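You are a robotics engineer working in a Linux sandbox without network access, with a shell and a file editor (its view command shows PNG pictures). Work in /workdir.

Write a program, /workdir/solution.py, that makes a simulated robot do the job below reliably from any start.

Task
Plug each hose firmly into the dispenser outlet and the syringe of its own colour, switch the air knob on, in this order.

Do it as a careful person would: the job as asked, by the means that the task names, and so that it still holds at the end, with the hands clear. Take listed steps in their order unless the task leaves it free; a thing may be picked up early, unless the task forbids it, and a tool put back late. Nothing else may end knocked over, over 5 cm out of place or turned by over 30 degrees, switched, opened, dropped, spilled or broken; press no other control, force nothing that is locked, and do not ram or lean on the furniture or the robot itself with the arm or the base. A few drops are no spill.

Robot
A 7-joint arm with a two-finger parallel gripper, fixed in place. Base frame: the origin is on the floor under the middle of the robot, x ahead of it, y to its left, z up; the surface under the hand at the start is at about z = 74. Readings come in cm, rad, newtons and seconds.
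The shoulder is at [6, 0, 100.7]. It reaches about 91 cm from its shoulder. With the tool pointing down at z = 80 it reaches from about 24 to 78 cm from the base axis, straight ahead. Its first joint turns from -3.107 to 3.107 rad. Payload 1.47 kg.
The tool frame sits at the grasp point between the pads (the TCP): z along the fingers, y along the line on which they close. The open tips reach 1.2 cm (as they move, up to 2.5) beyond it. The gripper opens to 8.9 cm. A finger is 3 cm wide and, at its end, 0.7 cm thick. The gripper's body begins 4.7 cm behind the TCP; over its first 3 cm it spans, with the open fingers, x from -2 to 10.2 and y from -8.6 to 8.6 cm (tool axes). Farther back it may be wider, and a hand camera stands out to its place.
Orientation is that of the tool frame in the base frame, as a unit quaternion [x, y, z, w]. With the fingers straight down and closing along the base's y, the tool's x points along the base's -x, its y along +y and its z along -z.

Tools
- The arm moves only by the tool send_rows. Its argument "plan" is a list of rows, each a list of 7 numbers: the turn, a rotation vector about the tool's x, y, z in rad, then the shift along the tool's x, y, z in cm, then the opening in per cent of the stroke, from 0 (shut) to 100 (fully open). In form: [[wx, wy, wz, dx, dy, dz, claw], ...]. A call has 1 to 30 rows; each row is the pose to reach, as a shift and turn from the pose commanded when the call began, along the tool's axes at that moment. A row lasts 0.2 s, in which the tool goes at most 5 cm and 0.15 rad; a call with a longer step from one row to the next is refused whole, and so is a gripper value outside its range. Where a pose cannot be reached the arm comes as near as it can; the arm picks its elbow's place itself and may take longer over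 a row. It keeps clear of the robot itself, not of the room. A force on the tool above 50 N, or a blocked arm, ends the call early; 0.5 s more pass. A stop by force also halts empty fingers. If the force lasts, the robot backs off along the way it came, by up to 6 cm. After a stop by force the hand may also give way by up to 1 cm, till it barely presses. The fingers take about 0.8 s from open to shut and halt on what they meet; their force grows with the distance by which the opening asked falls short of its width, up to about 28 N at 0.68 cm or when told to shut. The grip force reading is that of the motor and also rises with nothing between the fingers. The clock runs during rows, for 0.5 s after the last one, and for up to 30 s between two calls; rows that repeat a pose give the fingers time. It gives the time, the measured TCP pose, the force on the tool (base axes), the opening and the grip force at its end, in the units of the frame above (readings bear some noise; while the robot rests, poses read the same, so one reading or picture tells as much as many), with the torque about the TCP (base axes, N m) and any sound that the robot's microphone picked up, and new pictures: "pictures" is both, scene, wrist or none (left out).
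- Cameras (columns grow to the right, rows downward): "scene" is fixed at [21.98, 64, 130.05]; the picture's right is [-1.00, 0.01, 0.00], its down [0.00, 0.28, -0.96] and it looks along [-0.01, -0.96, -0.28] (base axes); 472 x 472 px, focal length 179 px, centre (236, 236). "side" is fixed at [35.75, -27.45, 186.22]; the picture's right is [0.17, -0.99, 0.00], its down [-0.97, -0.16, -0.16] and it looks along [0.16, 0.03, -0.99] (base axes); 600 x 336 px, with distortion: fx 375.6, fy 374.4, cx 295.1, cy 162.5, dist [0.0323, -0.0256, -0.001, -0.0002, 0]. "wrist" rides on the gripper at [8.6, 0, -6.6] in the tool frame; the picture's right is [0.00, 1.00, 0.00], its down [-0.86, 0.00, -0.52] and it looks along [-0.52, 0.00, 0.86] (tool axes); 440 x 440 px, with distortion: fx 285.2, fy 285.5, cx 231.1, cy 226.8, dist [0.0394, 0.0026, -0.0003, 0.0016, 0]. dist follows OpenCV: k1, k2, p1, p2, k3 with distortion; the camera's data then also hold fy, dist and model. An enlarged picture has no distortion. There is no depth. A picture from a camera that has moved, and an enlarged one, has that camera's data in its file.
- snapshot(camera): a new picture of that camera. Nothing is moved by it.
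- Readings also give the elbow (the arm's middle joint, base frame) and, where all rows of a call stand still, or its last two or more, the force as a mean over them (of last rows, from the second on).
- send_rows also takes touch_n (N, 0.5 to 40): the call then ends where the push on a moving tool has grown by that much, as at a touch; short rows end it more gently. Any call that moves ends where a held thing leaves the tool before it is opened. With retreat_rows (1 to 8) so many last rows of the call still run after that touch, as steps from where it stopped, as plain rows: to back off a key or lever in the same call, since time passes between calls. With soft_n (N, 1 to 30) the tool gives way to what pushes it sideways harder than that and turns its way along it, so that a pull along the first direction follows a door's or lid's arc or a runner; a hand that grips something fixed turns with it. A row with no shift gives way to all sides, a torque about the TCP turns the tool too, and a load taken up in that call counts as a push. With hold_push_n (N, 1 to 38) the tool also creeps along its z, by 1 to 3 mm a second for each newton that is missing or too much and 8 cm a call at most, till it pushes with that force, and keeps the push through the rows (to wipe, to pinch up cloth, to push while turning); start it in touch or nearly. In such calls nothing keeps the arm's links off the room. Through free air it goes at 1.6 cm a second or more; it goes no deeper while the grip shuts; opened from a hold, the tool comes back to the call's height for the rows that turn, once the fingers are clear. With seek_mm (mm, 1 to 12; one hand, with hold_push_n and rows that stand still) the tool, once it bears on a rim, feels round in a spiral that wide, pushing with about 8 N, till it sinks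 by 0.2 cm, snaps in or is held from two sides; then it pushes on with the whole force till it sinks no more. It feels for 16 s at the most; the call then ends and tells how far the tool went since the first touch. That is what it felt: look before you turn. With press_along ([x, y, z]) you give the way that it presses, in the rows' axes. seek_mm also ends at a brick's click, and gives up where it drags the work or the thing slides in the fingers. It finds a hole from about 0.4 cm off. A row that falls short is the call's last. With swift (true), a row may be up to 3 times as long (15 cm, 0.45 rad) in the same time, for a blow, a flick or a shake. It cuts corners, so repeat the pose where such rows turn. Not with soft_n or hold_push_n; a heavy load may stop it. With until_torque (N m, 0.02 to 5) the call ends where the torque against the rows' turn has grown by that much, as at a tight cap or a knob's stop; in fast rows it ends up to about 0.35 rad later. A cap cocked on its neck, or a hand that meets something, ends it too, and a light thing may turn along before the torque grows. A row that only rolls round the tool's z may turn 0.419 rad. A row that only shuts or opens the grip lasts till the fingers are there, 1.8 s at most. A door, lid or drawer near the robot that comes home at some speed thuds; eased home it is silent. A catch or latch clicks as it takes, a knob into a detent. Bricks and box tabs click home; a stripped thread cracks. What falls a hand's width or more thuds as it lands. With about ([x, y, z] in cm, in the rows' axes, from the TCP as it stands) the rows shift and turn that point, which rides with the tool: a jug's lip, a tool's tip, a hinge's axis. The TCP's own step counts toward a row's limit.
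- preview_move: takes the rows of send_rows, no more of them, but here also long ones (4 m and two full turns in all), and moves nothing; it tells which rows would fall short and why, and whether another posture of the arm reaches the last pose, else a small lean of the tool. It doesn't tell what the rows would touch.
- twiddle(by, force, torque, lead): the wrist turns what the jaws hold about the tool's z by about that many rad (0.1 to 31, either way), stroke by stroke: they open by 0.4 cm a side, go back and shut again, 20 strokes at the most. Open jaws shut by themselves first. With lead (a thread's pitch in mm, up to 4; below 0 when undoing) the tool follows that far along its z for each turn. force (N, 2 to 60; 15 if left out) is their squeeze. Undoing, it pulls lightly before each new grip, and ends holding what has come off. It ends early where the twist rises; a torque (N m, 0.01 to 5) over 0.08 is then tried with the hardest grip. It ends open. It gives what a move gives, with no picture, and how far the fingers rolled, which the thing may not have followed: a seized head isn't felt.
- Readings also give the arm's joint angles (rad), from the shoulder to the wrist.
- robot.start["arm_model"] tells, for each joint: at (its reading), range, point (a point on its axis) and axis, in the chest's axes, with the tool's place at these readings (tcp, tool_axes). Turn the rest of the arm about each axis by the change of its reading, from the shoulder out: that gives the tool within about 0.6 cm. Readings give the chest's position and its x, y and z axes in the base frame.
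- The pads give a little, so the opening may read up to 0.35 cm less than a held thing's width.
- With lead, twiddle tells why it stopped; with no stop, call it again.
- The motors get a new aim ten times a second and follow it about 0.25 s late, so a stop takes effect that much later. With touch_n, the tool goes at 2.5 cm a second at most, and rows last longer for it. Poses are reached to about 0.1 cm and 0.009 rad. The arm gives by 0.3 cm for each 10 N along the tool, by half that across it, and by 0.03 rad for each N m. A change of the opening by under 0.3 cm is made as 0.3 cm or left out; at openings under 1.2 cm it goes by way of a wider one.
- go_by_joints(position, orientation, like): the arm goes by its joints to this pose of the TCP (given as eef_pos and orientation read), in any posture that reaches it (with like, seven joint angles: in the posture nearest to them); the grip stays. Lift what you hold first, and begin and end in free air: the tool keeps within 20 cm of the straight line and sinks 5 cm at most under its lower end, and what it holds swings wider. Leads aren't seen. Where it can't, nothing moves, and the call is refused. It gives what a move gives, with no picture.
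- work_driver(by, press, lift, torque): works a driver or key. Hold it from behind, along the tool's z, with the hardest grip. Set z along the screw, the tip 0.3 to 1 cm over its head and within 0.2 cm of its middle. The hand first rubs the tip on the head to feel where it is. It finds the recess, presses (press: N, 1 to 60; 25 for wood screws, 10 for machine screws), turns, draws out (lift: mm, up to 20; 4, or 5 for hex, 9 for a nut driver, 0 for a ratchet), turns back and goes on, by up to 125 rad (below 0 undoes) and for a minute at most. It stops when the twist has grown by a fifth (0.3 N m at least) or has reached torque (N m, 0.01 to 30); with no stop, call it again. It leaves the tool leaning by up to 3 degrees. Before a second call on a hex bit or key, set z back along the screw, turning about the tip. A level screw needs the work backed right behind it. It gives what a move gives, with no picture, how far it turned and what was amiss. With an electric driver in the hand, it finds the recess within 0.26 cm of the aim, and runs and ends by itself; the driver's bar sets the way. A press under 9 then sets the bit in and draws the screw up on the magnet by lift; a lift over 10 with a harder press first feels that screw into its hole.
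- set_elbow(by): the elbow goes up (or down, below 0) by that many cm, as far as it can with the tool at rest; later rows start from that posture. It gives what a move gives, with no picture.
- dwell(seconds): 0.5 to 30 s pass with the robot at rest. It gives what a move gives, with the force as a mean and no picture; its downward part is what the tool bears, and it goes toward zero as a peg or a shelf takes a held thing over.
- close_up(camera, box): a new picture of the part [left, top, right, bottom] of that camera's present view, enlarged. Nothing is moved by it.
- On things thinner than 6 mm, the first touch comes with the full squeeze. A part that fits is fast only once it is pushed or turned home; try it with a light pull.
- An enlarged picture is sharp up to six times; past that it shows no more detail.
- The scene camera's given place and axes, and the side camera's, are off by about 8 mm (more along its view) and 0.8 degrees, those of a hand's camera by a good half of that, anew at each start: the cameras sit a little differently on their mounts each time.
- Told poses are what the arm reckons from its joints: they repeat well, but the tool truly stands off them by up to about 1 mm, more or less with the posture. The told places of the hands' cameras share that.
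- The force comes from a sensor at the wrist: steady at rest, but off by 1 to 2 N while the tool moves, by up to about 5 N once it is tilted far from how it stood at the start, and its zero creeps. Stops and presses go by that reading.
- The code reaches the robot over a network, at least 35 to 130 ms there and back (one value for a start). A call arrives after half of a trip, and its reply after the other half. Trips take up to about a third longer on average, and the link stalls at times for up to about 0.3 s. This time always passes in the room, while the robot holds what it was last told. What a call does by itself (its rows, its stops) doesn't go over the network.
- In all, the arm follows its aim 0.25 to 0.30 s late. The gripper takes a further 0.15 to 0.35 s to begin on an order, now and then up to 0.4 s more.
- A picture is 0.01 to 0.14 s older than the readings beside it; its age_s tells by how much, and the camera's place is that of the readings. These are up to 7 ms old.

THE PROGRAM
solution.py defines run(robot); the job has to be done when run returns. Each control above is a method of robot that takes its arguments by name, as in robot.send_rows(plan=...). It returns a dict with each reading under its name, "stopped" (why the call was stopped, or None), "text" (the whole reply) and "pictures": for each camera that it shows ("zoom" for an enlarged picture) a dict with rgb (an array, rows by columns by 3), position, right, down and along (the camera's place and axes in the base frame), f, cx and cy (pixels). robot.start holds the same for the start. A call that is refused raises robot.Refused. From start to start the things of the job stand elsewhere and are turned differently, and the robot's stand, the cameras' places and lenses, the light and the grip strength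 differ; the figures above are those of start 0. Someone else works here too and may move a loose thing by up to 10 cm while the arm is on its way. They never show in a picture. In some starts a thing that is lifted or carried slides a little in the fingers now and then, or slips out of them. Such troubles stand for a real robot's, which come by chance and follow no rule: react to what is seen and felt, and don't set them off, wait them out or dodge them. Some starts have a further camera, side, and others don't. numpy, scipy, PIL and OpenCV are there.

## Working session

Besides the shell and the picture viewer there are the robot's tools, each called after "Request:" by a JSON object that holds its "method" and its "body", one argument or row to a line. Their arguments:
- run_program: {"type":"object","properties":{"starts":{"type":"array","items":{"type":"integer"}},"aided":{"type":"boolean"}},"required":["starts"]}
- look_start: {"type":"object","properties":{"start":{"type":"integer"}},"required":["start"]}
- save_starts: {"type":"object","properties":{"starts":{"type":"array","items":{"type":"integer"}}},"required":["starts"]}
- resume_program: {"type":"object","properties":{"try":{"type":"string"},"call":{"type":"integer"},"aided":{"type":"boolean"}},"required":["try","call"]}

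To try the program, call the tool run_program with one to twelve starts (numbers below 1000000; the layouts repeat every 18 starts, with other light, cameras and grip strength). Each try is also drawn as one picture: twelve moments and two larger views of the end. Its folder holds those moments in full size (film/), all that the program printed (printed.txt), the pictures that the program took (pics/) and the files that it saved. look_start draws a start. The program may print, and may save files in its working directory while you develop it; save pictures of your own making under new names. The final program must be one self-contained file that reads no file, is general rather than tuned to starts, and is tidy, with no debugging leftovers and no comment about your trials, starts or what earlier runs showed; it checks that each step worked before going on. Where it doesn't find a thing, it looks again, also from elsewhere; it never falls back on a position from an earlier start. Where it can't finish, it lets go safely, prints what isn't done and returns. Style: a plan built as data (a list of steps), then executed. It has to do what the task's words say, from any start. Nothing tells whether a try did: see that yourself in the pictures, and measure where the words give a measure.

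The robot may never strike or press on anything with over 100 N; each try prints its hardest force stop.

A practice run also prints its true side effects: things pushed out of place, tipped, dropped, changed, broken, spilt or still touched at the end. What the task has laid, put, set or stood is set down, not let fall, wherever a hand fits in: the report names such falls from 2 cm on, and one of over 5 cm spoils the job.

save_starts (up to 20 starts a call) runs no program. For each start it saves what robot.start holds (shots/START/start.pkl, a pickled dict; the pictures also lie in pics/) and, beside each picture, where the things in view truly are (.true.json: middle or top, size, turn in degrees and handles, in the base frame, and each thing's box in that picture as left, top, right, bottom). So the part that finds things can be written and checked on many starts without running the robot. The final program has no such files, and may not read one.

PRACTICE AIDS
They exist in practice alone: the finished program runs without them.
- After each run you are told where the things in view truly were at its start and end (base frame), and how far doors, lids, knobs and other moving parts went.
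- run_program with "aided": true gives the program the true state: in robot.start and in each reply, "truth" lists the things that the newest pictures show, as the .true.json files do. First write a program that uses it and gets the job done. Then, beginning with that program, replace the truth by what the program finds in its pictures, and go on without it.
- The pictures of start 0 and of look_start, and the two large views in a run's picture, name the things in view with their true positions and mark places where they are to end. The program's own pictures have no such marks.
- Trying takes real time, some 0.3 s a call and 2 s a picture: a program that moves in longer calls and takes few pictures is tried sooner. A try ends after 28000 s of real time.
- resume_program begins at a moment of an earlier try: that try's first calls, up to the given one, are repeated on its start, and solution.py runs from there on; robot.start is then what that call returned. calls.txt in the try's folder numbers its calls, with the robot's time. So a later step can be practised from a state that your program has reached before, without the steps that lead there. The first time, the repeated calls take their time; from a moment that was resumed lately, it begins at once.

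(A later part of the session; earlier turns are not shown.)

```bash
cd /workdir && cat src/a_base.py
```

```text
"""Plug three hoses between an enamel dispenser and its syringes, then switch the air on.

Lengths are in cm, angles in rad and forces in N. Everything is found with the wrist camera.
"""
import itertools
from contextlib import suppress
from dataclasses import dataclass, replace
from functools import cached_property, lru_cache

import cv2
import numpy as np
from scipy import ndimage
from scipy.optimize import least_squares
from scipy.spatial.transform import Rotation
import pickle, time  # DEV
np.set_printoptions(precision=2, suppress=True, linewidth=200)  # DEV
def note(*a):  # DEV
    with open('log.txt', 'a') as f: print(*a, file=f)  # DEV

DEG = np.pi / 180
UP = np.array([0.0, 0.0, 1.0])
TABLE = 74.0
COLOURS = ('red', 'yellow', 'green')

# A plug is a hexagonal body with a pin in front and a ferrule behind. Its x points to the pin.
BODY = 2.7
CORNER = 0.866
FLAT = 0.75
PIN = 0.9
TIP = BODY / 2 + PIN
HOSE = 0.45


class Failed(Exception):
    """A step cannot be finished."""


class Mishap(Failed):
    """A move went wrong in a way that another attempt may put right."""


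# ---------------------------------------------------------------------------- geometry

def unit(vector):
    return np.asarray(vector, float) / np.linalg.norm(vector)


def wrap(angle):
    return (angle + np.pi) % (2 * np.pi) - np.pi


def spin(vector):
    return Rotation.from_rotvec(vector).as_matrix()


def spin_of(matrix):
    return Rotation.from_matrix(matrix).as_rotvec()


def towards(heading):
    return np.array([np.cos(heading), np.sin(heading), 0.0])


def heading_of(vector):
    return np.arctan2(vector[1], vector[0])


def attitude(heading, pitch):
    """Hand axes with the camera on the side of heading and the fingers swung that way by pitch."""
    ahead = towards(heading)
    x = np.cos(pitch) * ahead + np.sin(pitch) * UP
    z = np.sin(pitch) * ahead - np.cos(pitch) * UP
    return np.column_stack([x, np.cross(z, x), z])


def aligning(source, target):
    """The least rotation that takes one unit vector to another."""
    axis = np.cross(source, target)
    return spin(axis / (np.linalg.norm(axis) + 1e-12) * np.arccos(np.clip(source @ target, -1, 1)))


@dataclass(frozen=True, eq=False)
class Pose:
    p: np.ndarray
    R: np.ndarray

    def __call__(self, points):
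        return np.asarray(points, float) @ self.R.T + self.p

    def __mul__(self, other):
        return Pose(self(other.p), self.R @ other.R)

    def __sub__(self, shift):
        return Pose(self.p - shift, self.R)

    def __add__(self, shift):
        return Pose(self.p + shift, self.R)

    def local(self, points):
        return (np.asarray(points, float) - self.p) @ self.R

    def inverse(self):
        return Pose(-self.p @ self.R, self.R.T)

    def varied(self, change):
        """Shifted and turned along its own axes."""
        return self * Pose(change[:3], spin(change[3:]))


def prism(back, front, radius):
    angles = np.arange(6) * np.pi / 3
    return np.array([[x, radius * np.cos(a), radius * np.sin(a)] for x in (back, front) for a in angles])


def corners(low, high):
    return np.array(list(itertools.product(*zip(low, high))), float)


def box_surface(low, high, spacing=1.0):
    axes = [np.linspace(a, b, int(np.ceil((b - a) / spacing)) + 1) for a, b in zip(low, high)]
    grid = np.array(list(itertools.product(*axes)))
    return grid[(np.isclose(grid, low) | np.isclose(grid, high)).any(1)]


PLUG_BODY = prism(-BODY / 2, BODY / 2, CORNER)
PLUG_PIN = prism(BODY / 2, TIP, 0.33)
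PLUG_FERRULE = prism(-BODY / 2 - 0.9, -BODY / 2, 0.58)
PLUG_TAIL = prism(-BODY / 2 - 2.0, -BODY / 2 - 0.7, 0.58)


# ---------------------------------------------------------------------------- the arm

STROKE = 8.9
PAD = 1.5


def reach_of_fingers(width):
    """How far the finger tips stand beyond the TCP at this opening."""
    return np.sqrt(5.5 ** 2 - (width / 2 - 0.89) ** 2) - 3.0


@lru_cache(maxsize=None)
def hand_points(width):
    """Points on the outside of the hand, in the tool frame."""
    tip, inner = reach_of_fingers(width), width / 2
    finger = [((-1.5, inner, tip - 1.6), (1.5, inner + 0.75, tip)),
              ((-1.6, inner, tip - 3.8), (1.6, inner + 1.6, tip - 1.6)),
              ((-1.8, inner, tip - 4.8), (1.8, inner + 2.8, tip - 3.8)),
              ((-2.0, inner, -6.0), (2.0, inner + 4.1, tip - 4.8))]
    body = [((-2.2, -5.3, -7.7), (2.2, 5.3, -4.7)), ((-3.8, -5.3, -15), (3.8, 5.3, -7.7)),
            ((6.5, -2.3, -10), (11.6, 2.3, -5.3)), ((3.8, -1.2, -16), (10, 1.2, -10)),
            ((-6.6, -3, -14), (-3.8, 3, -9)), ((-4.2, -4.2, -29), (4.2, 4.2, -15))]
    one = np.vstack([box_surface(*box) for box in finger])
    return np.vstack([one, one * [1, -1, 1]] + [box_surface(*box, 1.6) for box in body])


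class Chain:
    """Kinematics and springiness of the arm."""

    JOINT_GIVE = np.array([1.2, 1.1, 1.1, 1.1, 1.1, 1.9, 1.9]) * 1e-3
    TOOL_GIVE = np.array([1.6, 1.6, 2.8]) * 1e-4
    TOOL_TWIST = 0.026
    CENTRING = np.array([0, 0, 0.2, 0, 0.06, 0, 0.01])
    POST = np.array([-10.5, 17.0])      # the robot's own camera post

    def __init__(self, start):
        model = start['arm_model']
        chest = Pose(np.array(start['chest position']), np.array(start['chest axes']).T)
        self.rest = np.array(model['at'])
        self.limits = np.array(model['range']) + [0.04, -0.04]
        self.points = chest(model['point'])
        self.axes = np.array([unit(axis) for axis in model['axis']]) @ chest.R.T
        self.tool = Pose(chest(model['tcp']), spin(spin_of(chest.R @ np.array(model['tool_axes']).T)))
        self.shoulder = self.points[0]

    def forward(self, joints):
        """The tool's pose, and the point and axis of each joint."""
        link, points, axes = Pose(np.zeros(3), np.eye(3)), [], []
        for turn, point, axis in zip(spin(self.axes * (joints - self.rest)[:, None]), self.points, self.axes):
            points.append(link(point))
            axes.append(link.R @ axis)
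            link = link * Pose(point - turn @ point, turn)
        return link * self.tool, np.array(points), np.array(axes)

    def jacobian(self, joints, length):
        tool, points, axes = self.forward(joints)
        return tool, np.vstack([np.cross(axes, tool.p - points).T / length, axes.T])

    def off_post(self, joints):
        """The room between the arm and the post."""
        if joints[0] < 1.2:
            return np.inf
        tool, points, _ = self.forward(joints)
        links = np.linspace(points[[1, 3, 5]], [points[3], points[5], tool.p], 8).reshape(-1, 3)
        return np.linalg.norm(links[:, :2] - self.POST, axis=1).min() - 10.5

    def solve(self, pose, seed, centring=5):
        """Joint angles near seed that reach pose, or None."""
        joints = np.array(seed, float)
        for step in range(centring + 25):
            tool, jacobian = self.jacobian(joints, 30)
            error = np.r_[(pose.p - tool.p) / 30, spin_of(pose.R @ tool.R.T)]
            if step >= centring and np.linalg.norm(error) < 2e-3:
                return joints
            inverse = jacobian.T @ np.linalg.inv(jacobian @ jacobian.T + 1e-3 * np.eye(6))
            change = inverse @ error
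            if step < centring:
                urge = self.CENTRING * joints
                urge[0] += 0.1 * max(0.0, 6 - self.off_post(joints))
                change -= (np.eye(7) - inverse @ jacobian) @ urge
            joints = np.clip(joints + change * min(1, 0.3 / (np.abs(change).max() + 1e-9)), *self.limits.T)
        return None

    def bearing(self, point):
        return heading_of(point - self.shoulder)

    def heading(self, pose):
        """Where the camera's side of the hand points, unwrapped the way the wrist has to turn."""
        bearing = self.bearing(pose.p)
        return bearing + wrap(heading_of(pose.R[:, 1]) + np.pi / 2 - bearing)

    def posture(self, pose):
        """The elbow-up joint angles that reach pose, or None."""
        bearing = self.bearing(pose.p)
        roll = np.clip(bearing - self.heading(pose), -2.9, 2.9)
        return self.solve(pose, [bearing, 0, 0, 1.7, 0, 1.4, roll], centring=30)

    def line(self, start, end, pace, turn):
        """Poses on the straight way from start to end, at most pace and turn apart."""
        first, last = self.heading(start), self.heading(end)
        upright = spin(-first * UP) @ start.R
        tilt = spin_of(spin(-last * UP) @ end.R @ upright.T)
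        steps = max(np.linalg.norm(end.p - start.p) / pace, np.linalg.norm(np.abs(tilt) + abs(last - first) * UP) / turn)
        shares = np.linspace(0, 1, int(steps) + 2)[1:]
        return [Pose(start.p + s * (end.p - start.p), spin((first + s * (last - first)) * UP) @ spin(s * tilt) @ upright)
                for s in shares]

    def compliance(self, joints):
        """Shift (m) and turn of the tool for each N and N m on it, in base axes."""
        tool, jacobian = self.jacobian(joints, 100)
        give = (jacobian * self.JOINT_GIVE) @ jacobian.T
        give[:3, :3] += tool.R @ np.diag(self.TOOL_GIVE) @ tool.R.T
        give[3:, 3:] += self.TOOL_TWIST * np.eye(3)
        return give


class Arm:
    """Moves the robot and keeps its latest readings."""

    def __init__(self, robot):
        self.robot = robot
        self.chain = Chain(robot.start)
        self.opening = 100.0
        self.sounds = ''
        self.read(robot.start)

    def read(self, reply):
        self.pose = Pose(np.array(reply['eef_pos']), Rotation.from_quat(reply['orientation']).as_matrix())
        self.joints = np.array(reply['joint angles'])
        self.width = reply['gripper_width']
        self.force = np.array(reply.get('mean force', reply['wrist_force']))
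        self.stopped = reply.get('stopped')
        self.sounds += ' '.join(line for line in reply['text'].splitlines() if line.startswith('heard'))
        self.clock = reply['clock']; self.reply = reply  # DEV
        if self.stopped or 'heard' in reply['text']: note('   !', self.clock, self.stopped, [l for l in reply['text'].splitlines() if l.startswith('heard')])  # DEV

    def send(self, poses, **options):
        rows = [[*spin_of(self.pose.R.T @ pose.R), *self.pose.local(pose.p), self.opening] for pose in poses]
        try:
            self.read(self.robot.send_rows(plan=np.array(rows).tolist(), pictures='none', **options))
        except self.robot.Refused as refusal:
            raise Mishap(f'a move was refused: {refusal}') from refusal

    def slide(self, *route, pace=3.0, turn=0.11, **options):
        """Go along straight lines through the poses of route; a stop on the way ends the move."""
        poses = [self.pose]
        for pose in route:
            poses += self.chain.line(poses[-1], pose, pace, turn)
        poses = poses[1:] + poses[-1:]
        for first in range(0, len(poses), 30):
            self.send(poses[first:first + 30], **options)
            if self.stopped:
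                return

    def move(self, *route, **options):
        """Like slide, but the hand has to arrive."""
        self.slide(*route, **options)
        if self.stopped:
            raise Mishap(f'the move was stopped: {self.stopped}')
        if np.linalg.norm(self.pose.p - route[-1].p) > 1.2:
            raise Mishap('the arm fell short')

    def swing(self, pose, joints):
        try:
            self.read(self.robot.go_by_joints(position=pose.p.tolist(), like=joints.tolist(),
                                              orientation=Rotation.from_matrix(pose.R).as_quat().tolist()))
        except self.robot.Refused as refusal:
            note('   refused', refusal)  # DEV
            self.move(pose)
        if self.stopped:
            raise Mishap(f'the move was stopped: {self.stopped}')

    def nudge(self, shift=(0, 0, 0), turn=(0, 0, 0)):
        """Change the commanded pose a little, then stand still to feel the force."""
        steps = int(max(np.linalg.norm(shift) / 0.6, np.linalg.norm(turn) / 0.05)) + 1
        poses = [Pose(self.pose.p + np.multiply(shift, s), spin(np.multiply(turn, s)) @ self.pose.R)
                 for s in np.linspace(0, 1, steps + 1)[1:]]
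        self.send(poses + poses[-1:] * 2)
        if self.stopped:
            raise Mishap(f'the push was stopped: {self.stopped}')

    def open_to(self, width):
        opening = 100 * width / STROKE
        if opening != self.opening:
            self.opening = opening
            self.send([self.pose])
```

```bash
cd /workdir && sed -n 260,455p src/d_job.py
```

```text
        def goals(grip):
            near = np.linalg.norm(grip.spot - plug.p) < 7
            return self.resting_places(socket, plug, grip, tangle, behind) if near else self.pulls(plug.p, grip)

        return self.drag(spare_grips(plug) + self.grips_on_hose(socket, view, plug.p), goals, tangle)

    def shift_other_end(self, socket, plug):
        """Pull plug along by the far end of its hose."""
        partner = self.bench.partner(socket)
        end, view = (None, None) if partner.plugged else self.locate(partner)
        if end is None:
            return False
        grips = spare_grips(end) + self.grips_on_hose(socket, view, end.p)
        grips.sort(key=lambda grip: np.linalg.norm(grip.spot - plug.p) // 6)
        return self.drag(grips, lambda grip: self.pulls(plug.p, grip), Tangle(view, end))

    def draw_out(self, socket, view):
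        """Pull at a hose whose plug is hidden or does not lie on the table."""
        unseen = lying(socket.hole, 0.0)
        note('   draw out', socket)  # DEV
        return self.drag(self.grips_on_hose(socket, view, unseen.p), lambda grip: self.pulls(unseen.p, grip), Tangle(view, unseen))

    def drag(self, grips, goals, tangle):
        """Take the first of grips that serves, and lay what it holds at one of its goals."""
        arm, pilot = self.arm, self.pilot
        for grip in grips:
            start = grip.pose()
            if not self.is_free(grip, tangle) or pilot.snags([self.hover(start), start], grip.opening) or not self.has_room(grip):
                continue
            for route in filter(None, (self.drag_route(grip, goal) for goal in itertools.islice(goals(grip), 8))):
                note('   shift', self.bench.frame.local(grip.spot), round(wrap(grip.heading - self.bench.heading) / DEG), round(grip.pitch / DEG), grip.thickness, grip.height, self.bench.frame.local(route[-1].p) - self.bench.frame.local(start.p), len(route))  # DEV
                self.tried.append(grip)
                arm.open_to(grip.opening)
                pilot.go(self.hover(start))
                self.take(grip)
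                arm.move(*route[1:-1], pace=1.0, touch_n=9)
                arm.slide(route[-1] + 0.1 * UP, pace=0.5, touch_n=3)
                self.let_go()
                return True
        return False

    def drag_route(self, grip, goal):
        """A free way for the hand from grip to goal, or None."""
        bench, start = self.bench, grip.pose()
        depth = bench.frame.local(grip.spot)[0] - bench.front
        out = start + 0.7 * UP - max(0.0, depth + 6) * bench.frame.R[:, 0]
        detours = [[start + bench.frame.R @ [-depth - far, side, 4]] for far in (14, 18, 22) for side in (0, 6)]
        if self.pilot.admits(goal, grip.opening, 0.5):
            for detour in [[]] + detours * bool(self.pilot.canopy.top.any()):
                route = [start, start + 0.7 * UP, out, out + 2 * UP, *detour, goal + 3 * UP, goal]
                if not self.pilot.snags(route, grip.opening) and self.pilot.passable(route[:-1], grip.opening, 0.5):
                    return route
        return None

    def pulls(self, end, grip):
        """Where the hand may stop when it pulls the distant end of a hose along."""
        bench = self.bench
        away = bench.frame.R.T @ unit(grip.spot - end)
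        for depth, pull in itertools.product((16, 13), (11, 6, 0) if self.pilot.canopy.top.any() else (4, 0)):
            shift = np.array([min(bench.front - depth - bench.frame.local(grip.spot)[0], 0), pull * away[1], 0])
            if np.linalg.norm(shift) > 3:
                yield grip.pose() + bench.frame.R @ shift

    def resting_places(self, socket, plug, grip, tangle, behind):
        """Where the hand may end when it shifts a plug with that grip, the best place first."""
        bench, style, partner = self.bench, STYLES[socket.kind], self.bench.partner(socket)
        spot, by_hose, places = bench.frame.local(grip.spot), grip.thickness == HOSE, []
        turn = 0.0 if by_hose else np.clip(wrap(bench.heading + style.rest_heading - heading_of(plug.R[:, 0])), -1.0, 1.0)
        others = tangle.all & ~tangle.view.mask(socket.colour)
        patch = np.array([[x, y, -0.5] for x in np.arange(-3, 3.1, 0.25) for y in np.arange(-3.2, 3.3, 0.25)])
        trail = np.array([[x, y, -0.5] for x in np.arange(-13, -3, 0.25) for y in np.arange(-2, 2.1, 0.25)])
        lane = bench.frame.local(socket.hole)[1] - 6 if socket.kind == 'syringe' and partner.plugged else np.inf
        for x, y in itertools.product(bench.front - np.arange(7, 22, 1.5), np.arange(min(0, lane - spot[1]) - 7.5, 8, 1.5)):
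            shift = bench.frame.R @ [x - spot[0], y, 0]
            motion = Pose(grip.spot + shift, spin(turn * UP)) * Pose(-grip.spot, np.eye(3))
            laid = motion * plug
            local = bench.frame.local(laid.p)
            taut = partner.plugged and np.linalg.norm(laid.p - partner.hole) > max(42, np.linalg.norm(plug.p - partner.hole))
            if np.linalg.norm(shift) > 2.5 and not taut and local[0] < bench.front - 6.5:
                crowding = 3 * tangle.share(others, laid(patch)) + tangle.view.sample(tangle.plugs, laid(trail)).mean()
                pushing = max(0.0, -shift @ plug.R[:, 0]) / 4 + (max(0.0, shift @ plug.R[:, 0]) if by_hose else 0.0)
                misplaced = 8 * max(0.0, local[0] - behind) + max(0.0, local[1] - lane)
                places.append((100 * crowding + 0.3 * np.linalg.norm(shift) + pushing + misplaced, motion))
        motions = [motion for _, motion in sorted(places, key=lambda pair: pair[0])[:40]]
        for trailing in (True, False):
            for motion in motions:
                laid = motion * plug
                sprung = lying(laid.p, heading_of(laid.p - plug([-14, 0, 0])))
                if self.ready(socket, laid, 1.2) and (not trailing or self.ready(socket, sprung, 0.6)):
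                    yield motion * grip.pose()

    # -- taking and leaving

    def take(self, grip):
        """From the hover over a grip: come down, shut the fingers and check what they hold."""
        arm, pose = self.arm, grip.pose()
        arm.open_to(grip.opening)
        arm.move(pose + 3 * UP)
        arm.slide(pose - (grip.thickness == HOSE) * 0.15 * UP, pace=0.45, touch_n=3)
        note('   down', arm.pose.p - pose.p, arm.force)  # DEV
        if arm.pose.p[2] > pose.p[2] + 0.35:
            raise Mishap('the fingers came down on something')
        if arm.stopped:
            arm.nudge(0.04 * UP)
        arm.open_to(0)
        self.taken_at = arm.pose
        note('   width', arm.width)  # DEV
        if not grip.thickness - 0.35 < arm.width < grip.thickness + 0.45:
            raise Mishap('the fingers did not get a clean hold')

    def let_go(self):
        """Open the fingers and lift them clear."""
        self.held = self.taken_at = None
        self.arm.open_to(3.2)
        self.arm.slide(self.arm.pose + 3 * UP, pace=1.0)

    def pick(self, socket):
        """Take the plug for socket off the table."""
        plug = self.free(socket)
        style = STYLES[socket.kind]
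        self.tried.append(plug_grip(plug, style))
        self.pilot.go(self.hover(self.tried[-1].pose()))
        view = self.bench.hide(self.eye.look(plug.p, margin=6.0))
        near = [pose for pose in find_plugs(view, socket.colour) if np.linalg.norm(pose.p - plug.p) < 2.5]
        if not near:
            raise Mishap('the plug is no longer where it was')
        note('   relook', near[0].p - plug.p, near[0].R[:, 0] @ plug.R[:, 0], [(t['centre'], t['yaw']) for t in self.eye.truth or [] if t['name'] == socket.colour + ' hose plug'], near[0].p, heading_of(near[0].R[:, 0]) / DEG - 90)  # DEV
        plug = near[0]
        grip = plug_grip(plug, style)
        narrow = replace(grip, opening=grip.opening - 0.3)
        if not (Tangle(view, plug).spares(narrow) and self.has_room(narrow)):
            raise Mishap('the plug no longer lies free')
        self.take(grip)
        self.held = self.between_pads(self.arm.pose.inverse() * lying(plug.p, grip.heading))
        self.held, self.match = self.fit_held(self.view_of_hand(), socket.colour, self.held, self.STEADY)
        if self.match < 0.92:
            raise Mishap('the plug does not sit as it should')

    def put_back(self):
        """Lay a held plug down where it was taken, and free the hand."""
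        arm = self.arm
        try:
            if self.held is not None and arm.width > 0.2:
                if np.linalg.norm(arm.pose.p - self.taken_at.p) > 4:
                    self.carry(self.taken_at + 3 * UP)
                arm.slide(self.taken_at, pace=0.5, touch_n=3)
        except Mishap as mishap:
            note('   put back:', mishap)  # DEV
            self.lower()
        self.let_go()

    def lower(self):
        """Take the hand back from the sockets and down until it meets something."""
        arm, bench = self.arm, self.bench
        back = max(0.0, bench.frame.local(arm.pose.p)[0] - bench.front + 12)
        arm.slide(arm.pose + UP, arm.pose + UP - back * bench.frame.R[:, 0], pace=1.0, touch_n=12)
        lowest = arm.pose(hand_points(round(arm.width, 1)))[:, 2].min()
        arm.slide(arm.pose - (lowest - TABLE - 0.5) * UP, pace=0.5, touch_n=4)

    def ways(self, low, high):
        """Ways for a held plug from low over the table to high before a socket, the plainest first."""
        bench, ways = self.bench, []
        turning = self.arm.chain.line(low, high, 100, 0.05)
        for back, rise in itertools.product((6, 10, 3), (3, 7)):
            before = high + bench.frame.R @ [-back, 0, rise if high.p[2] < TABLE + 12 else rise - 3]
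            ways.append((abs(back - 6) + rise, [before]))
            for share, x, y, z in itertools.product((0.15, 0.5, 0.85), (-4, 0, 4), (0, 5, 10), (-3, 2)):
                middle = Pose((low.p + before.p) / 2 + bench.frame.R @ [x, y, z], turning[int(share * len(turning))].R)
                ways.append((abs(back - 6) + rise + 3 + abs(x) + y + 6 * abs(share - 0.5), [middle, before]))
        return [[low, *way, high] for _, way in sorted(ways, key=lambda pair: pair[0])]

    def carry(self, goal):
        """Bring the held plug to goal, by a way in front of the dispenser and the rack."""
        arm = self.arm
        start = arm.pose + max(0.0, TABLE + 5.5 - arm.pose.p[2]) * UP
        if np.linalg.norm(goal.p - self.taken_at.p) < 4:
            routes = [way[::-1] for way in self.ways(goal, start)]
        else:
            routes = self.ways(start, goal)
        for route in routes:
            if self.pilot.passable(route, arm.width, 1.2, self.held):
                note('   carry', routes.index(route), [self.bench.frame.local(p.p) for p in route])  # DEV
                return arm.move(*route, pace=2.0, turn=0.08)
        raise Mishap('there is no free way for the plug')

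    @staticmethod
    def between_pads(held):
        """The nearest pose of a plug that two flat pads allow."""
        return Pose(held.p * [1, 0, 1], aligning(held.R[:, 0], unit(held.R[:, 0] * [1, 0, 1])) @ held.R)

    def view_of_hand(self):
        """A picture of the held plug, with the fingers blanked out."""
        view = self.eye.look((self.arm.pose * self.held)(np.vstack([PLUG_BODY, PLUG_PIN])), margin=0.9)
        width = self.arm.width
        finger = corners((-1.6, width / 2 - 0.1, -3), (1.6, 2.5, reach_of_fingers(width)))
```

```bash
cd /workdir && cat src/b_vision.py
```

```text
# ---------------------------------------------------------------------------- seeing

STRENGTH = {'red': 0.25, 'yellow': 0.28, 'green': 0.15, 'blue': 0.2}


def camera_pose(picture):
    axes = np.column_stack([picture['right'], picture['down'], picture['along']])
    return Pose(np.array(picture['position'], float), spin(spin_of(axes)))


class View:
    """One picture without distortion, and the camera that took it."""

    def __init__(self, picture, mount, gain):
        self.image = cv2.GaussianBlur(np.asarray(picture['rgb'], np.float32), (0, 0), 0.7) * np.float32(gain)
        self.focal = picture['f']
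        self.centre = np.array([picture['cx'], picture['cy']]) - 0.5
        self.told = camera_pose(picture)
        self.camera = self.told.varied(mount)
        self.hidden = np.zeros(self.image.shape[:2], bool)

    def project(self, points):
        local = self.camera.local(points)
        return self.focal * local[..., :2] / np.maximum(local[..., 2:], 0.5) + self.centre

    def rays(self, pixels):
        flat = (np.asarray(pixels, float) - self.centre) / self.focal
        rays = np.concatenate([flat, np.ones_like(flat[..., :1])], -1) @ self.camera.R.T
        return rays / np.linalg.norm(rays, axis=-1, keepdims=True)

    def on_level(self, pixels, height):
        rays = self.rays(pixels)
        return self.camera.p + rays * (height - self.camera.p[2]) / np.minimum(rays[..., 2:], -1e-3)

    def scale(self, point):
        """Pixels per cm at point."""
        return self.focal / max(self.camera.local(point)[2], 0.5)

    def sample(self, image, points, outside=0):
        pixels = self.project(points).reshape(-1, 2)
        return ndimage.map_coordinates(np.float32(image), pixels.T[::-1], order=1, cval=outside)

    def outline(self, points):
        """The mask of the convex hull of points."""
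        mask = np.zeros(self.hidden.shape, np.uint8)
        cv2.fillConvexPoly(mask, cv2.convexHull(np.int32(np.round(self.project(points)))), 1)
        return mask > 0

    @cached_property
    def chroma(self):
        red, green, blue = np.moveaxis(self.image, 2, 0)
        off_yellow = 2 * np.maximum(0, 0.6 * red - green) + 3 * np.maximum(0, green - red)
        return {'red': red - np.maximum(green, blue) - np.abs(green - blue),
                'yellow': np.minimum(red, green) - blue - off_yellow,
                'green': green - np.maximum(red, blue),
                'blue': blue - red}

    @cached_property
    def strength(self):
        return {colour: chroma / (self.image.max(2) + 12) for colour, chroma in self.chroma.items()}

    def mask(self, colour):
        return (self.strength[colour] > STRENGTH[colour]) & ~self.hidden

    @cached_property
    def clutter(self):
        return np.any([self.mask(colour) for colour in COLOURS], axis=0)

    @cached_property
    def table_scale(self):
        return self.scale(self.on_level(np.array(self.hidden.shape) / 2, TABLE + FLAT))

    def bridged(self, colour):
        """The mask of that colour, carried on under the hoses that cross it."""
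        mask = self.mask(colour)
        closed = cv2.morphologyEx(np.uint8(mask), cv2.MORPH_CLOSE, disc(0.55 * self.table_scale)) > 0
        return mask | closed & ndimage.binary_dilation(self.clutter & ~mask, iterations=3)

    def thick(self, mask):
        """What in mask is thicker than a hose."""
        return cv2.morphologyEx(np.uint8(mask), cv2.MORPH_OPEN, disc(0.42 * self.table_scale)) > 0


class Eye:
    """The wrist camera."""

    def __init__(self, arm):
        picture = arm.robot.start['pictures']['wrist']
        self.arm = arm
        self.seat = arm.pose.inverse() * camera_pose(picture)
        self.lens = View(picture, np.zeros(6), np.ones(3))
        self.mount = np.zeros(6)
        self.gain = np.ones(3)

    def aimed(self, target, distance, axes, above=0.0):
        """The hand's pose that shows target at that distance, and that angle above the middle."""
        sight = self.seat([0, -distance * np.sin(above), distance * np.cos(above)])
        return Pose(target - axes @ sight, axes)

    def hand_in(self, view):
        """Where the hand stood when view was taken."""
        return view.told * self.seat.inverse()

    def look(self, points=None, margin=3.0):
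        """A picture of points with that margin round them, or of the whole view."""
        size = min(self.lens.hidden.shape)
        middle, half = np.full(2, size / 2), size // 2 - 1
        if points is not None:
            self.lens.camera = (self.arm.pose * self.seat).varied(self.mount)
            pixels = self.lens.project(points).reshape(-1, 2)
            spread = np.ptp(pixels, axis=0).max() / 2 + margin * self.lens.scale(np.reshape(points, (-1, 3)).mean(0))
            half = int(np.clip(spread, size / 12, half))
            middle = np.clip((pixels.min(0) + pixels.max(0)) / 2, half, size - half)
        left, top = int(middle[0] - half), int(middle[1] - half)
        reply = self.arm.robot.close_up(camera='wrist', box=[left, top, left + 2 * half, top + 2 * half])
        self.truth = reply.get('truth')  # DEV
        return View(reply['pictures']['zoom'], self.mount, self.gain)

    def balance(self, view):
        """Set the colour gains so that the table in view comes out grey."""
        table = np.median(view.image[:len(view.image) * 6 // 10].reshape(-1, 3), axis=0)
        self.gain = self.gain * table.mean() / table
        view.image *= np.float32(table.mean() / table)


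def disc(radius):
    radius = max(1, int(round(radius)))
    return cv2.getStructuringElement(cv2.MORPH_ELLIPSE, (2 * radius + 1, 2 * radius + 1))


def blobs(mask, least):
    """The pixels (column, row) of each patch of mask that has that many."""
    labels, _ = ndimage.label(mask)
    groups = ndimage.value_indices(labels, ignore_value=0).values()
    return [np.column_stack([columns, rows]) for rows, columns in groups if len(rows) >= least]


def find_holes(view, colour):
    """Middles of the uncoloured spots that lie within that colour, the largest first."""
    chroma, found = view.chroma[colour], []
    vivid = view.mask(colour) & (chroma > 0.55 * ndimage.grey_closing(chroma, size=int(view.focal / 25) | 1))
    for pixels in blobs(ndimage.binary_fill_holes(vivid) & ~vivid, 3):
        (left, top), (right, bottom) = np.maximum(pixels.min(0) - 6, 0), pixels.max(0) + 7
        patch = chroma[top:bottom, left:right]
        core = np.zeros(patch.shape, bool)
        core[pixels[:, 1] - top, pixels[:, 0] - left] = True
        near = ndimage.binary_dilation(core, iterations=2)
        around = ndimage.binary_dilation(near, iterations=2) & ~near
        weight = np.clip(1.6 - 2 * patch / max(np.median(patch[around]), 1), 0, 1) * near
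        if vivid[top:bottom, left:right][around].mean() > 0.85 and weight.sum() > 2:
            row, column = ndimage.center_of_mass(weight)
            found.append((weight.sum(), np.array([column + left, row + top])))
    return [middle for _, middle in sorted(found, key=lambda hole: -hole[0])]


def find_knobs(view):
    """Outlines of dark round things that stand on something blue, the largest first."""
    scale = view.focal / max(view.camera.p[2] - TABLE - 10, 10)
    brightness, found = view.image.max(2), []
    for top in blobs(view.mask('blue'), 25 * scale ** 2):
        face = np.zeros(brightness.shape, np.uint8)
        cv2.fillConvexPoly(face, cv2.convexHull(np.int32(top)), 1)
        dark = face * (brightness < 0.62 * np.median(brightness[top[:, 1], top[:, 0]])) * ~view.mask('blue')
        dark = cv2.morphologyEx(cv2.morphologyEx(dark, cv2.MORPH_CLOSE, disc(0.25 * scale)), cv2.MORPH_OPEN, disc(0.4 * scale))
        for pixels in blobs(dark, 2.5 * scale ** 2):
            middle, sides, _ = cv2.minAreaRect(np.float32(pixels))
            if max(sides) < min(1.5 * min(sides), 5 * scale):
                found.append((np.array(middle), max(sides) / 2))
    return sorted(found, key=lambda knob: -knob[1])


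def crossing(sightings):
    """The point nearest to the rays of (view, pixel) pairs, and by how much they miss it."""
    origins = np.array([view.camera.p for view, _ in sightings])
    across = np.array([np.eye(3) - np.outer(*[view.rays(pixel)] * 2) for view, pixel in sightings])
    point = np.linalg.lstsq(across.sum(0), np.einsum('nij,nj->i', across, origins), rcond=None)[0]
    return point, np.linalg.norm(np.einsum('nij,nj->ni', across, point - origins), axis=1).max()


def triangulate(sightings):
    """All points above the table on which two sightings from different places agree, best first."""
    found = []
    for pair in itertools.combinations(sightings, 2):
        if np.linalg.norm(pair[0][0].camera.p - pair[1][0].camera.p) > 7:
            point, miss = crossing(pair)
            if miss < 0.9 and TABLE + 2 < point[2] < TABLE + 25:
                found.append((miss, point))
    return [point for _, point in sorted(found, key=lambda pair: pair[0])]


def row_of_three(candidates):
    """One point of each colour such that the three stand in a level row, or None."""
    for points in itertools.product(*[candidates[colour][:8] for colour in COLOURS]):
        points = np.array(points)
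        extents = np.linalg.svd(points - points.mean(0), compute_uv=False)
        gaps = np.linalg.norm(points - np.roll(points, 1, axis=0), axis=1)
        if np.ptp(points[:, 2]) < 2.0 and extents[1] < 1.3 and gaps.min() > 3 and gaps.max() < 25:
            return dict(zip(COLOURS, points))
    return None


def adjust(sightings, points):
    """Fit the camera's mount and the points to (view, index, pixel) sightings; also give the misses."""
    def misses(values):
        for view in {sighting[0] for sighting in sightings}:
            view.camera = view.told.varied(values[:6])
        places = values[6:].reshape(-1, 3)
        return np.array([(view.project(places[i]) - pixel) / view.scale(places[i]) for view, i, pixel in sightings])

    def residuals(values):
        return np.r_[misses(values).ravel() / 0.02, values[:3] / 0.4, values[3:6] / 0.008]

    values = least_squares(residuals, np.r_[np.zeros(6), np.ravel(points)], loss='soft_l1', f_scale=2).x
    return values[:6], values[6:].reshape(-1, 3), np.linalg.norm(misses(values), axis=1)


def depth_inside(view, points, pixels):
    """How many pixels each pixel lies within the picture of the hull of points."""
    shown = view.project(points)
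    hull = shown[cv2.convexHull(np.float32(shown), returnPoints=False)[:, 0]]
    edges = np.roll(hull, -1, axis=0) - hull
    normals = np.column_stack([-edges[:, 1], edges[:, 0]]) / (np.linalg.norm(edges, axis=1, keepdims=True) + 1e-9)
    return (pixels @ normals.T - (hull * normals).sum(1)).min(1)


def fit_plug(view, colour, guess, spread):
    """Fit a plug's body to the colour in view. Gives its pose and how well the two overlap (0 to 1).

    spread is the doubt in guess along and about its axes.
    """
    scale = view.scale(guess.p)
    coloured = np.clip(view.strength[colour] / STRENGTH[colour] - 0.5, 0, 1)
    covers = [PLUG_PIN, PLUG_TAIL] + [PLUG_FERRULE] * bool(guess.local(view.camera.p)[0] < -BODY)
    stride = max(1, int(scale / 40))
    unknown = view.hidden | ndimage.binary_dilation(view.clutter & ~view.mask(colour), iterations=2)
    grid = np.argwhere(~unknown[::stride, ::stride])[:, ::-1] * stride
    grid = grid[np.linalg.norm(grid - view.project(guess.p), axis=1) < 3.5 * scale]
    change, blur = np.zeros(6), 2.0
    for band, slack in ((1.0, 0.12), (0.5, 0.05), (0.25, 0.02), (0.12, 0.015)):
        pose = guess.varied(change)
        telling = np.all([depth_inside(view, pose(cover), grid) < 0 for cover in covers], axis=0)
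        pixels = grid[telling & (np.abs(depth_inside(view, pose(PLUG_BODY), grid)) < max(band * scale, 3))]
        if len(pixels) < 20:
            return pose, 0.0
        seen = coloured[pixels[:, 1], pixels[:, 0]]
        weight = 2 * np.sqrt(blur / scale) * stride / (scale * max(slack, 0.4 / scale))

        def residuals(values):
            depth = depth_inside(view, guess.varied(values)(PLUG_BODY), pixels) / blur
            return np.r_[weight * (np.clip(0.5 + depth, 0, 1) - seen) * np.sqrt(1 + np.abs(depth)), values / spread]

        change = least_squares(residuals, change, x_scale=np.minimum(spread, 0.1), max_nfev=15, ftol=1e-4).x
    pose = guess.varied(change)
    depth = depth_inside(view, pose(PLUG_BODY), grid[telling])
    seen = coloured[grid[telling, 1], grid[telling, 0]] > 0.5
    return pose, (seen & (depth > 0)).sum() / max(1, ((depth > 0) | seen & (depth > -0.4 * scale)).sum())


def lying(centre, heading):
    """The pose of a plug on the table."""
    return Pose(np.r_[centre[:2], TABLE + FLAT], spin(heading * UP))


def find_plugs(view, colour):
    """Poses of the plugs of that colour that lie on the table in view."""
    mask, found = view.mask(colour), []
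    behind = np.array([[-x, y, -0.2] for x in np.arange(2.4, 3.5, 0.1) for y in np.arange(-0.6, 0.7, 0.1)])
    for pixels in blobs(view.thick(view.bridged(colour)), 1.2 * view.table_scale ** 2):
        points = view.on_level(pixels, TABLE + FLAT)
        length = np.linalg.svd(points - points.mean(0), full_matrices=False)[2][0]
        guess = max((lying(points.mean(0), heading_of(side * length)) for side in (1, -1)),
                    key=lambda pose: view.sample(mask, pose(behind)).mean())
        pose, match = fit_plug(view, colour, guess, np.array([1, 1, 0.06, 0.1, 0.04, 0.5]))
        hose = view.sample(mask, pose(behind)).mean(), view.sample(mask, pose(behind * [-1, 1, 1])).mean()
        note('    blob', colour, pose.p, round(heading_of(pose.R[:, 0]) / DEG), 'overlap', round(match, 2), np.array(hose))  # DEV
        if match > 0.78 and max(hose) > 0.06 and abs(pose.p[2] - TABLE - FLAT) < 1.5:
            found.append(pose if hose[0] >= hose[1] else pose.varied(np.r_[np.zeros(5), np.pi]))
    return found


def find_hose(view, colour):
    """(point, heading) along the lone stretches of that colour's hose on the table."""
    mask, found = view.mask(colour), []
    for pixels in blobs(view.bridged(colour), 20):
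        points = view.on_level(pixels[mask[pixels[:, 1], pixels[:, 0]]], TABLE + HOSE / 2)
        if len(points) < 20 or np.ptp(points, axis=0).max() < 8:
            continue
        for index in np.unique(np.round(points[:, :2] / 1.2), axis=0, return_index=True)[1]:
            near = points[np.linalg.norm(points - points[index], axis=1) < 1.3]
            if len(near) >= 12:
                _, extents, axes = np.linalg.svd(near - near.mean(0), full_matrices=False)
                extents = extents / np.sqrt(len(near))
                if extents[0] > 0.55 and extents[1] < 0.21:
                    found.append((near.mean(0), heading_of(axes[0])))
    return found


def find_crossings(view, under, over):
    """Points on the table where the hose of one colour is cut in two by the other."""
    beside = ndimage.binary_dilation(view.mask(over), disc(0.3 * view.table_scale))
    pieces = [pixels[beside[pixels[:, 1], pixels[:, 0]]] for pixels in blobs(view.mask(under), 0.3 * view.table_scale ** 2)]
    ends, found = [view.on_level(pixels, TABLE + HOSE) for pixels in pieces if len(pixels)], []
    for one, other in itertools.combinations(ends, 2):
        gaps = np.linalg.norm(one[:, None] - other, axis=2)
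        if gaps.min() < 4:
            found.append(one[gaps.min(1).argmin()])
    return found


def carve(views, colour, points):
    """Which of the points have that colour in all views that show them, and in two at least."""
    votes = []
    for view in views:
        reach = disc(0.3 * view.scale(points.mean(0)))
        vote = np.where(view.clutter | (view.image.max(2) < 45), 0, -len(views))
        vote[ndimage.binary_dilation(view.mask(colour), reach)] = 1
        votes.append(view.sample(vote, points))
    return np.sum(votes, axis=0) > 1.5
```

```bash
cd /workdir && ls -d runs/02* && grep -B4 'no free way' runs/022_*/log.txt | cut -c1-200 | head -80; cat offp.py
```

```text
runs/020_start2
runs/020_start7
runs/021_start2
runs/022_start22
runs/022_start27
runs/022_start29
runs/022_start31
runs/022_start29/log.txt-      0 [-0.13  0.79 -1.95] [-0.27 -0.06 -0.57] 0.72
runs/022_start29/log.txt-608.7 behind red syringe home
runs/022_start29/log.txt-    blob yellow [48.14  1.69 74.73] -20 overlap 0.91 [0.34 0.  ]
runs/022_start29/log.txt-627.3 free yellow syringe [-24.3  -31.79  74.73] -65 True True True
runs/022_start29/log.txt:627.3 MISHAP there is no free way to that place
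runs/022_start29/log.txt-    blob yellow [48.17  1.67 74.73] -20 overlap 0.94 [0.34 0.  ]
runs/022_start29/log.txt-645.7 free yellow syringe [-24.29 -31.82  74.73] -65 True True True
runs/022_start29/log.txt:645.7 MISHAP there is no free way to that place
--
runs/022_start31/log.txt-   via hub
runs/022_start31/log.txt-    blob yellow [66.38  8.19 74.74] -69 overlap 0.93 [0.28 0.  ]
runs/022_start31/log.txt-456.6 free yellow syringe [-12.26 -39.75  74.74] -114 True False True
runs/022_start31/log.txt-   shift [-12.55 -40.38  74.74] -114 0 1.732 0.1 [ 0.62 -3.    0.  ] 6
runs/022_start31/log.txt:   mishap there is no free way to that place
runs/022_start31/log.txt-    blob yellow [66.38  8.19 74.74] -70 overlap 0.94 [0.28 0.  ]
runs/022_start31/log.txt-479.5 free yellow syringe [-12.26 -39.75  74.74] -115 True False True
runs/022_start31/log.txt-   shift [-12.56 -40.38  74.74] -115 0 1.732 0.1 [ 0.63 -3.    0.  ] 6
runs/022_start31/log.txt:   mishap there is no free way to that place
runs/022_start31/log.txt-    blob yellow [66.37  8.21 74.73] -70 overlap 0.93 [0.28 0.  ]
runs/022_start31/log.txt-501.0 free yellow syringe [-12.25 -39.72  74.73] -116 True False True
runs/022_start31/log.txt-   shift [-12.79 -40.85  74.73] -116 12 1.732 0.1 [-1.57 -1.58  0.  ] 6
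runs/022_start31/log.txt:   mishap there is no free way to that place
runs/022_start31/log.txt-    blob yellow [66.38  8.2  74.74] -70 overlap 0.92 [0.28 0.  ]
runs/022_start31/log.txt-521.8 free yellow syringe [-12.25 -39.73  74.74] -115 True False True
runs/022_start31/log.txt-   shift [-12.78 -40.87  74.74] -115 12 1.732 0.1 [-1.59 -1.57  0.  ] 6
runs/022_start31/log.txt:   mishap there is no free way to that place
--
runs/022_start31/log.txt-   width 1.67
runs/022_start31/log.txt-    blob yellow [64.75  6.44 74.73] -67 overlap 0.93 [0.25 0.  ]
runs/022_start31/log.txt-579.7 free yellow syringe [-14.65 -39.81  74.73] -113 True False True
runs/022_start31/log.txt-   shift [-14.65 -39.81  74.73] -113 0 1.732 0.1 [ 2.72 -3.    0.  ] 6
runs/022_start31/log.txt:   mishap there is no free way to that place
runs/022_start31/log.txt-    blob yellow [64.74  6.42 74.71] -67 overlap 0.92 [0.27 0.  ]
runs/022_start31/log.txt-600.9 free yellow syringe [-14.67 -39.82  74.71] -112 True False True
runs/022_start31/log.txt-   shift [-14.67 -39.82  74.71] -112 0 1.732 0.1 [ 2.75 -3.    0.  ] 6
runs/022_start31/log.txt:   mishap there is no free way to that place
--
runs/022_start31/log.txt-   width 1.67
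runs/022_start31/log.txt-    blob yellow [65.91  7.47 74.74] -70 overlap 0.93 [0.29 0.  ]
runs/022_start31/log.txt-658.7 free yellow syringe [-13.1  -39.91  74.74] -116 True False True
runs/022_start31/log.txt-   shift [-13.1  -39.91  74.74] -116 12 1.732 0.1 [ 0.25 -3.08  0.  ] 6
runs/022_start31/log.txt:   mishap there is no free way to that place
runs/022_start31/log.txt-    blob yellow [65.91  7.5  74.74] -70 overlap 0.93 [0.28 0.  ]
runs/022_start31/log.txt-679.6 free yellow syringe [-13.08 -39.89  74.74] -115 True False True
runs/022_start31/log.txt-   shift [-13.08 -39.89  74.74] -115 12 1.732 0.1 [ 0.22 -3.08  0.  ] 6
runs/022_start31/log.txt:   mishap there is no free way to that place
--
runs/022_start31/log.txt-   gap green outlet [-0.09  0.05 -0.  ] 1.0
runs/022_start31/log.txt-    blob yellow [65.88  7.53 74.74] -69 overlap 0.92 [0.28 0.  ]
runs/022_start31/log.txt-733.0 free yellow syringe [-13.08 -39.85  74.74] -115 True False True
runs/022_start31/log.txt-   shift [-12.78 -39.22  74.74] -115 0 1.732 0.1 [ 0.86 -3.58  0.  ] 6
runs/022_start31/log.txt:   mishap there is no free way to that place
runs/022_start31/log.txt-    blob yellow [65.95  7.5  74.72] -70 overlap 0.94 [0.28 0.  ]
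runs/022_start31/log.txt-754.1 free yellow syringe [-13.05 -39.92  74.72] -115 True False True
runs/022_start31/log.txt-   shift [-12.75 -39.29  74.72] -115 0 1.732 0.1 [ 0.82 -3.5   0.  ] 6
runs/022_start31/log.txt:   mishap there is no free way to that place
--
runs/022_start31/log.txt-   width 1.67
runs/022_start31/log.txt-    blob yellow [67.61  6.79 74.73] -61 overlap 0.92 [0.3 0. ]
runs/022_start31/log.txt-815.2 free yellow syringe [-12.39 -41.6   74.73] -107 True False True
runs/022_start31/log.txt-   shift [-12.39 -41.6   74.73] -107 0 1.732 0.1 [-2.53  1.5   0.  ] 6
runs/022_start31/log.txt:   mishap there is no free way to that place
runs/022_start31/log.txt-    blob yellow [67.64  6.79 74.73] -61 overlap 0.92 [0.3 0. ]
runs/022_start31/log.txt-836.3 free yellow syringe [-12.37 -41.62  74.73] -107 True False True
runs/022_start31/log.txt-   shift [-12.37 -41.62  74.73] -107 0 1.732 0.1 [-2.55  1.5   0.  ] 6
runs/022_start31/log.txt:   mishap there is no free way to that place
import pickle, types
exec(open('src/a_base.py').read()); exec(open('src/b_vision.py').read()); exec(open('src/c_bench.py').read()); exec(open('src/d_job.py').read())
def note(*a): pass
class FakeRobot:
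    class Refused(Exception): pass
    def __init__(s,n): s.start=pickle.load(open(f'shots/{n}/start.pkl','rb'))
def mkjob(n,cal):
    job=Job(FakeRobot(n))
    mount,gain,knob,socks=pickle.load(open(cal,'rb'))
    job.bench=Bench(knob,{c:h for k,c,h in socks if k=='syringe'},job.arm.chain.shoulder)
    job.bench.sockets+=[Socket(k,c,h) for k,c,h in socks if k=='outlet']
    job.bench.settle(); job.pilot=Pilot(job.arm,job.bench); job.eye.mount=mount; job.eye.gain=gain
    return job
```

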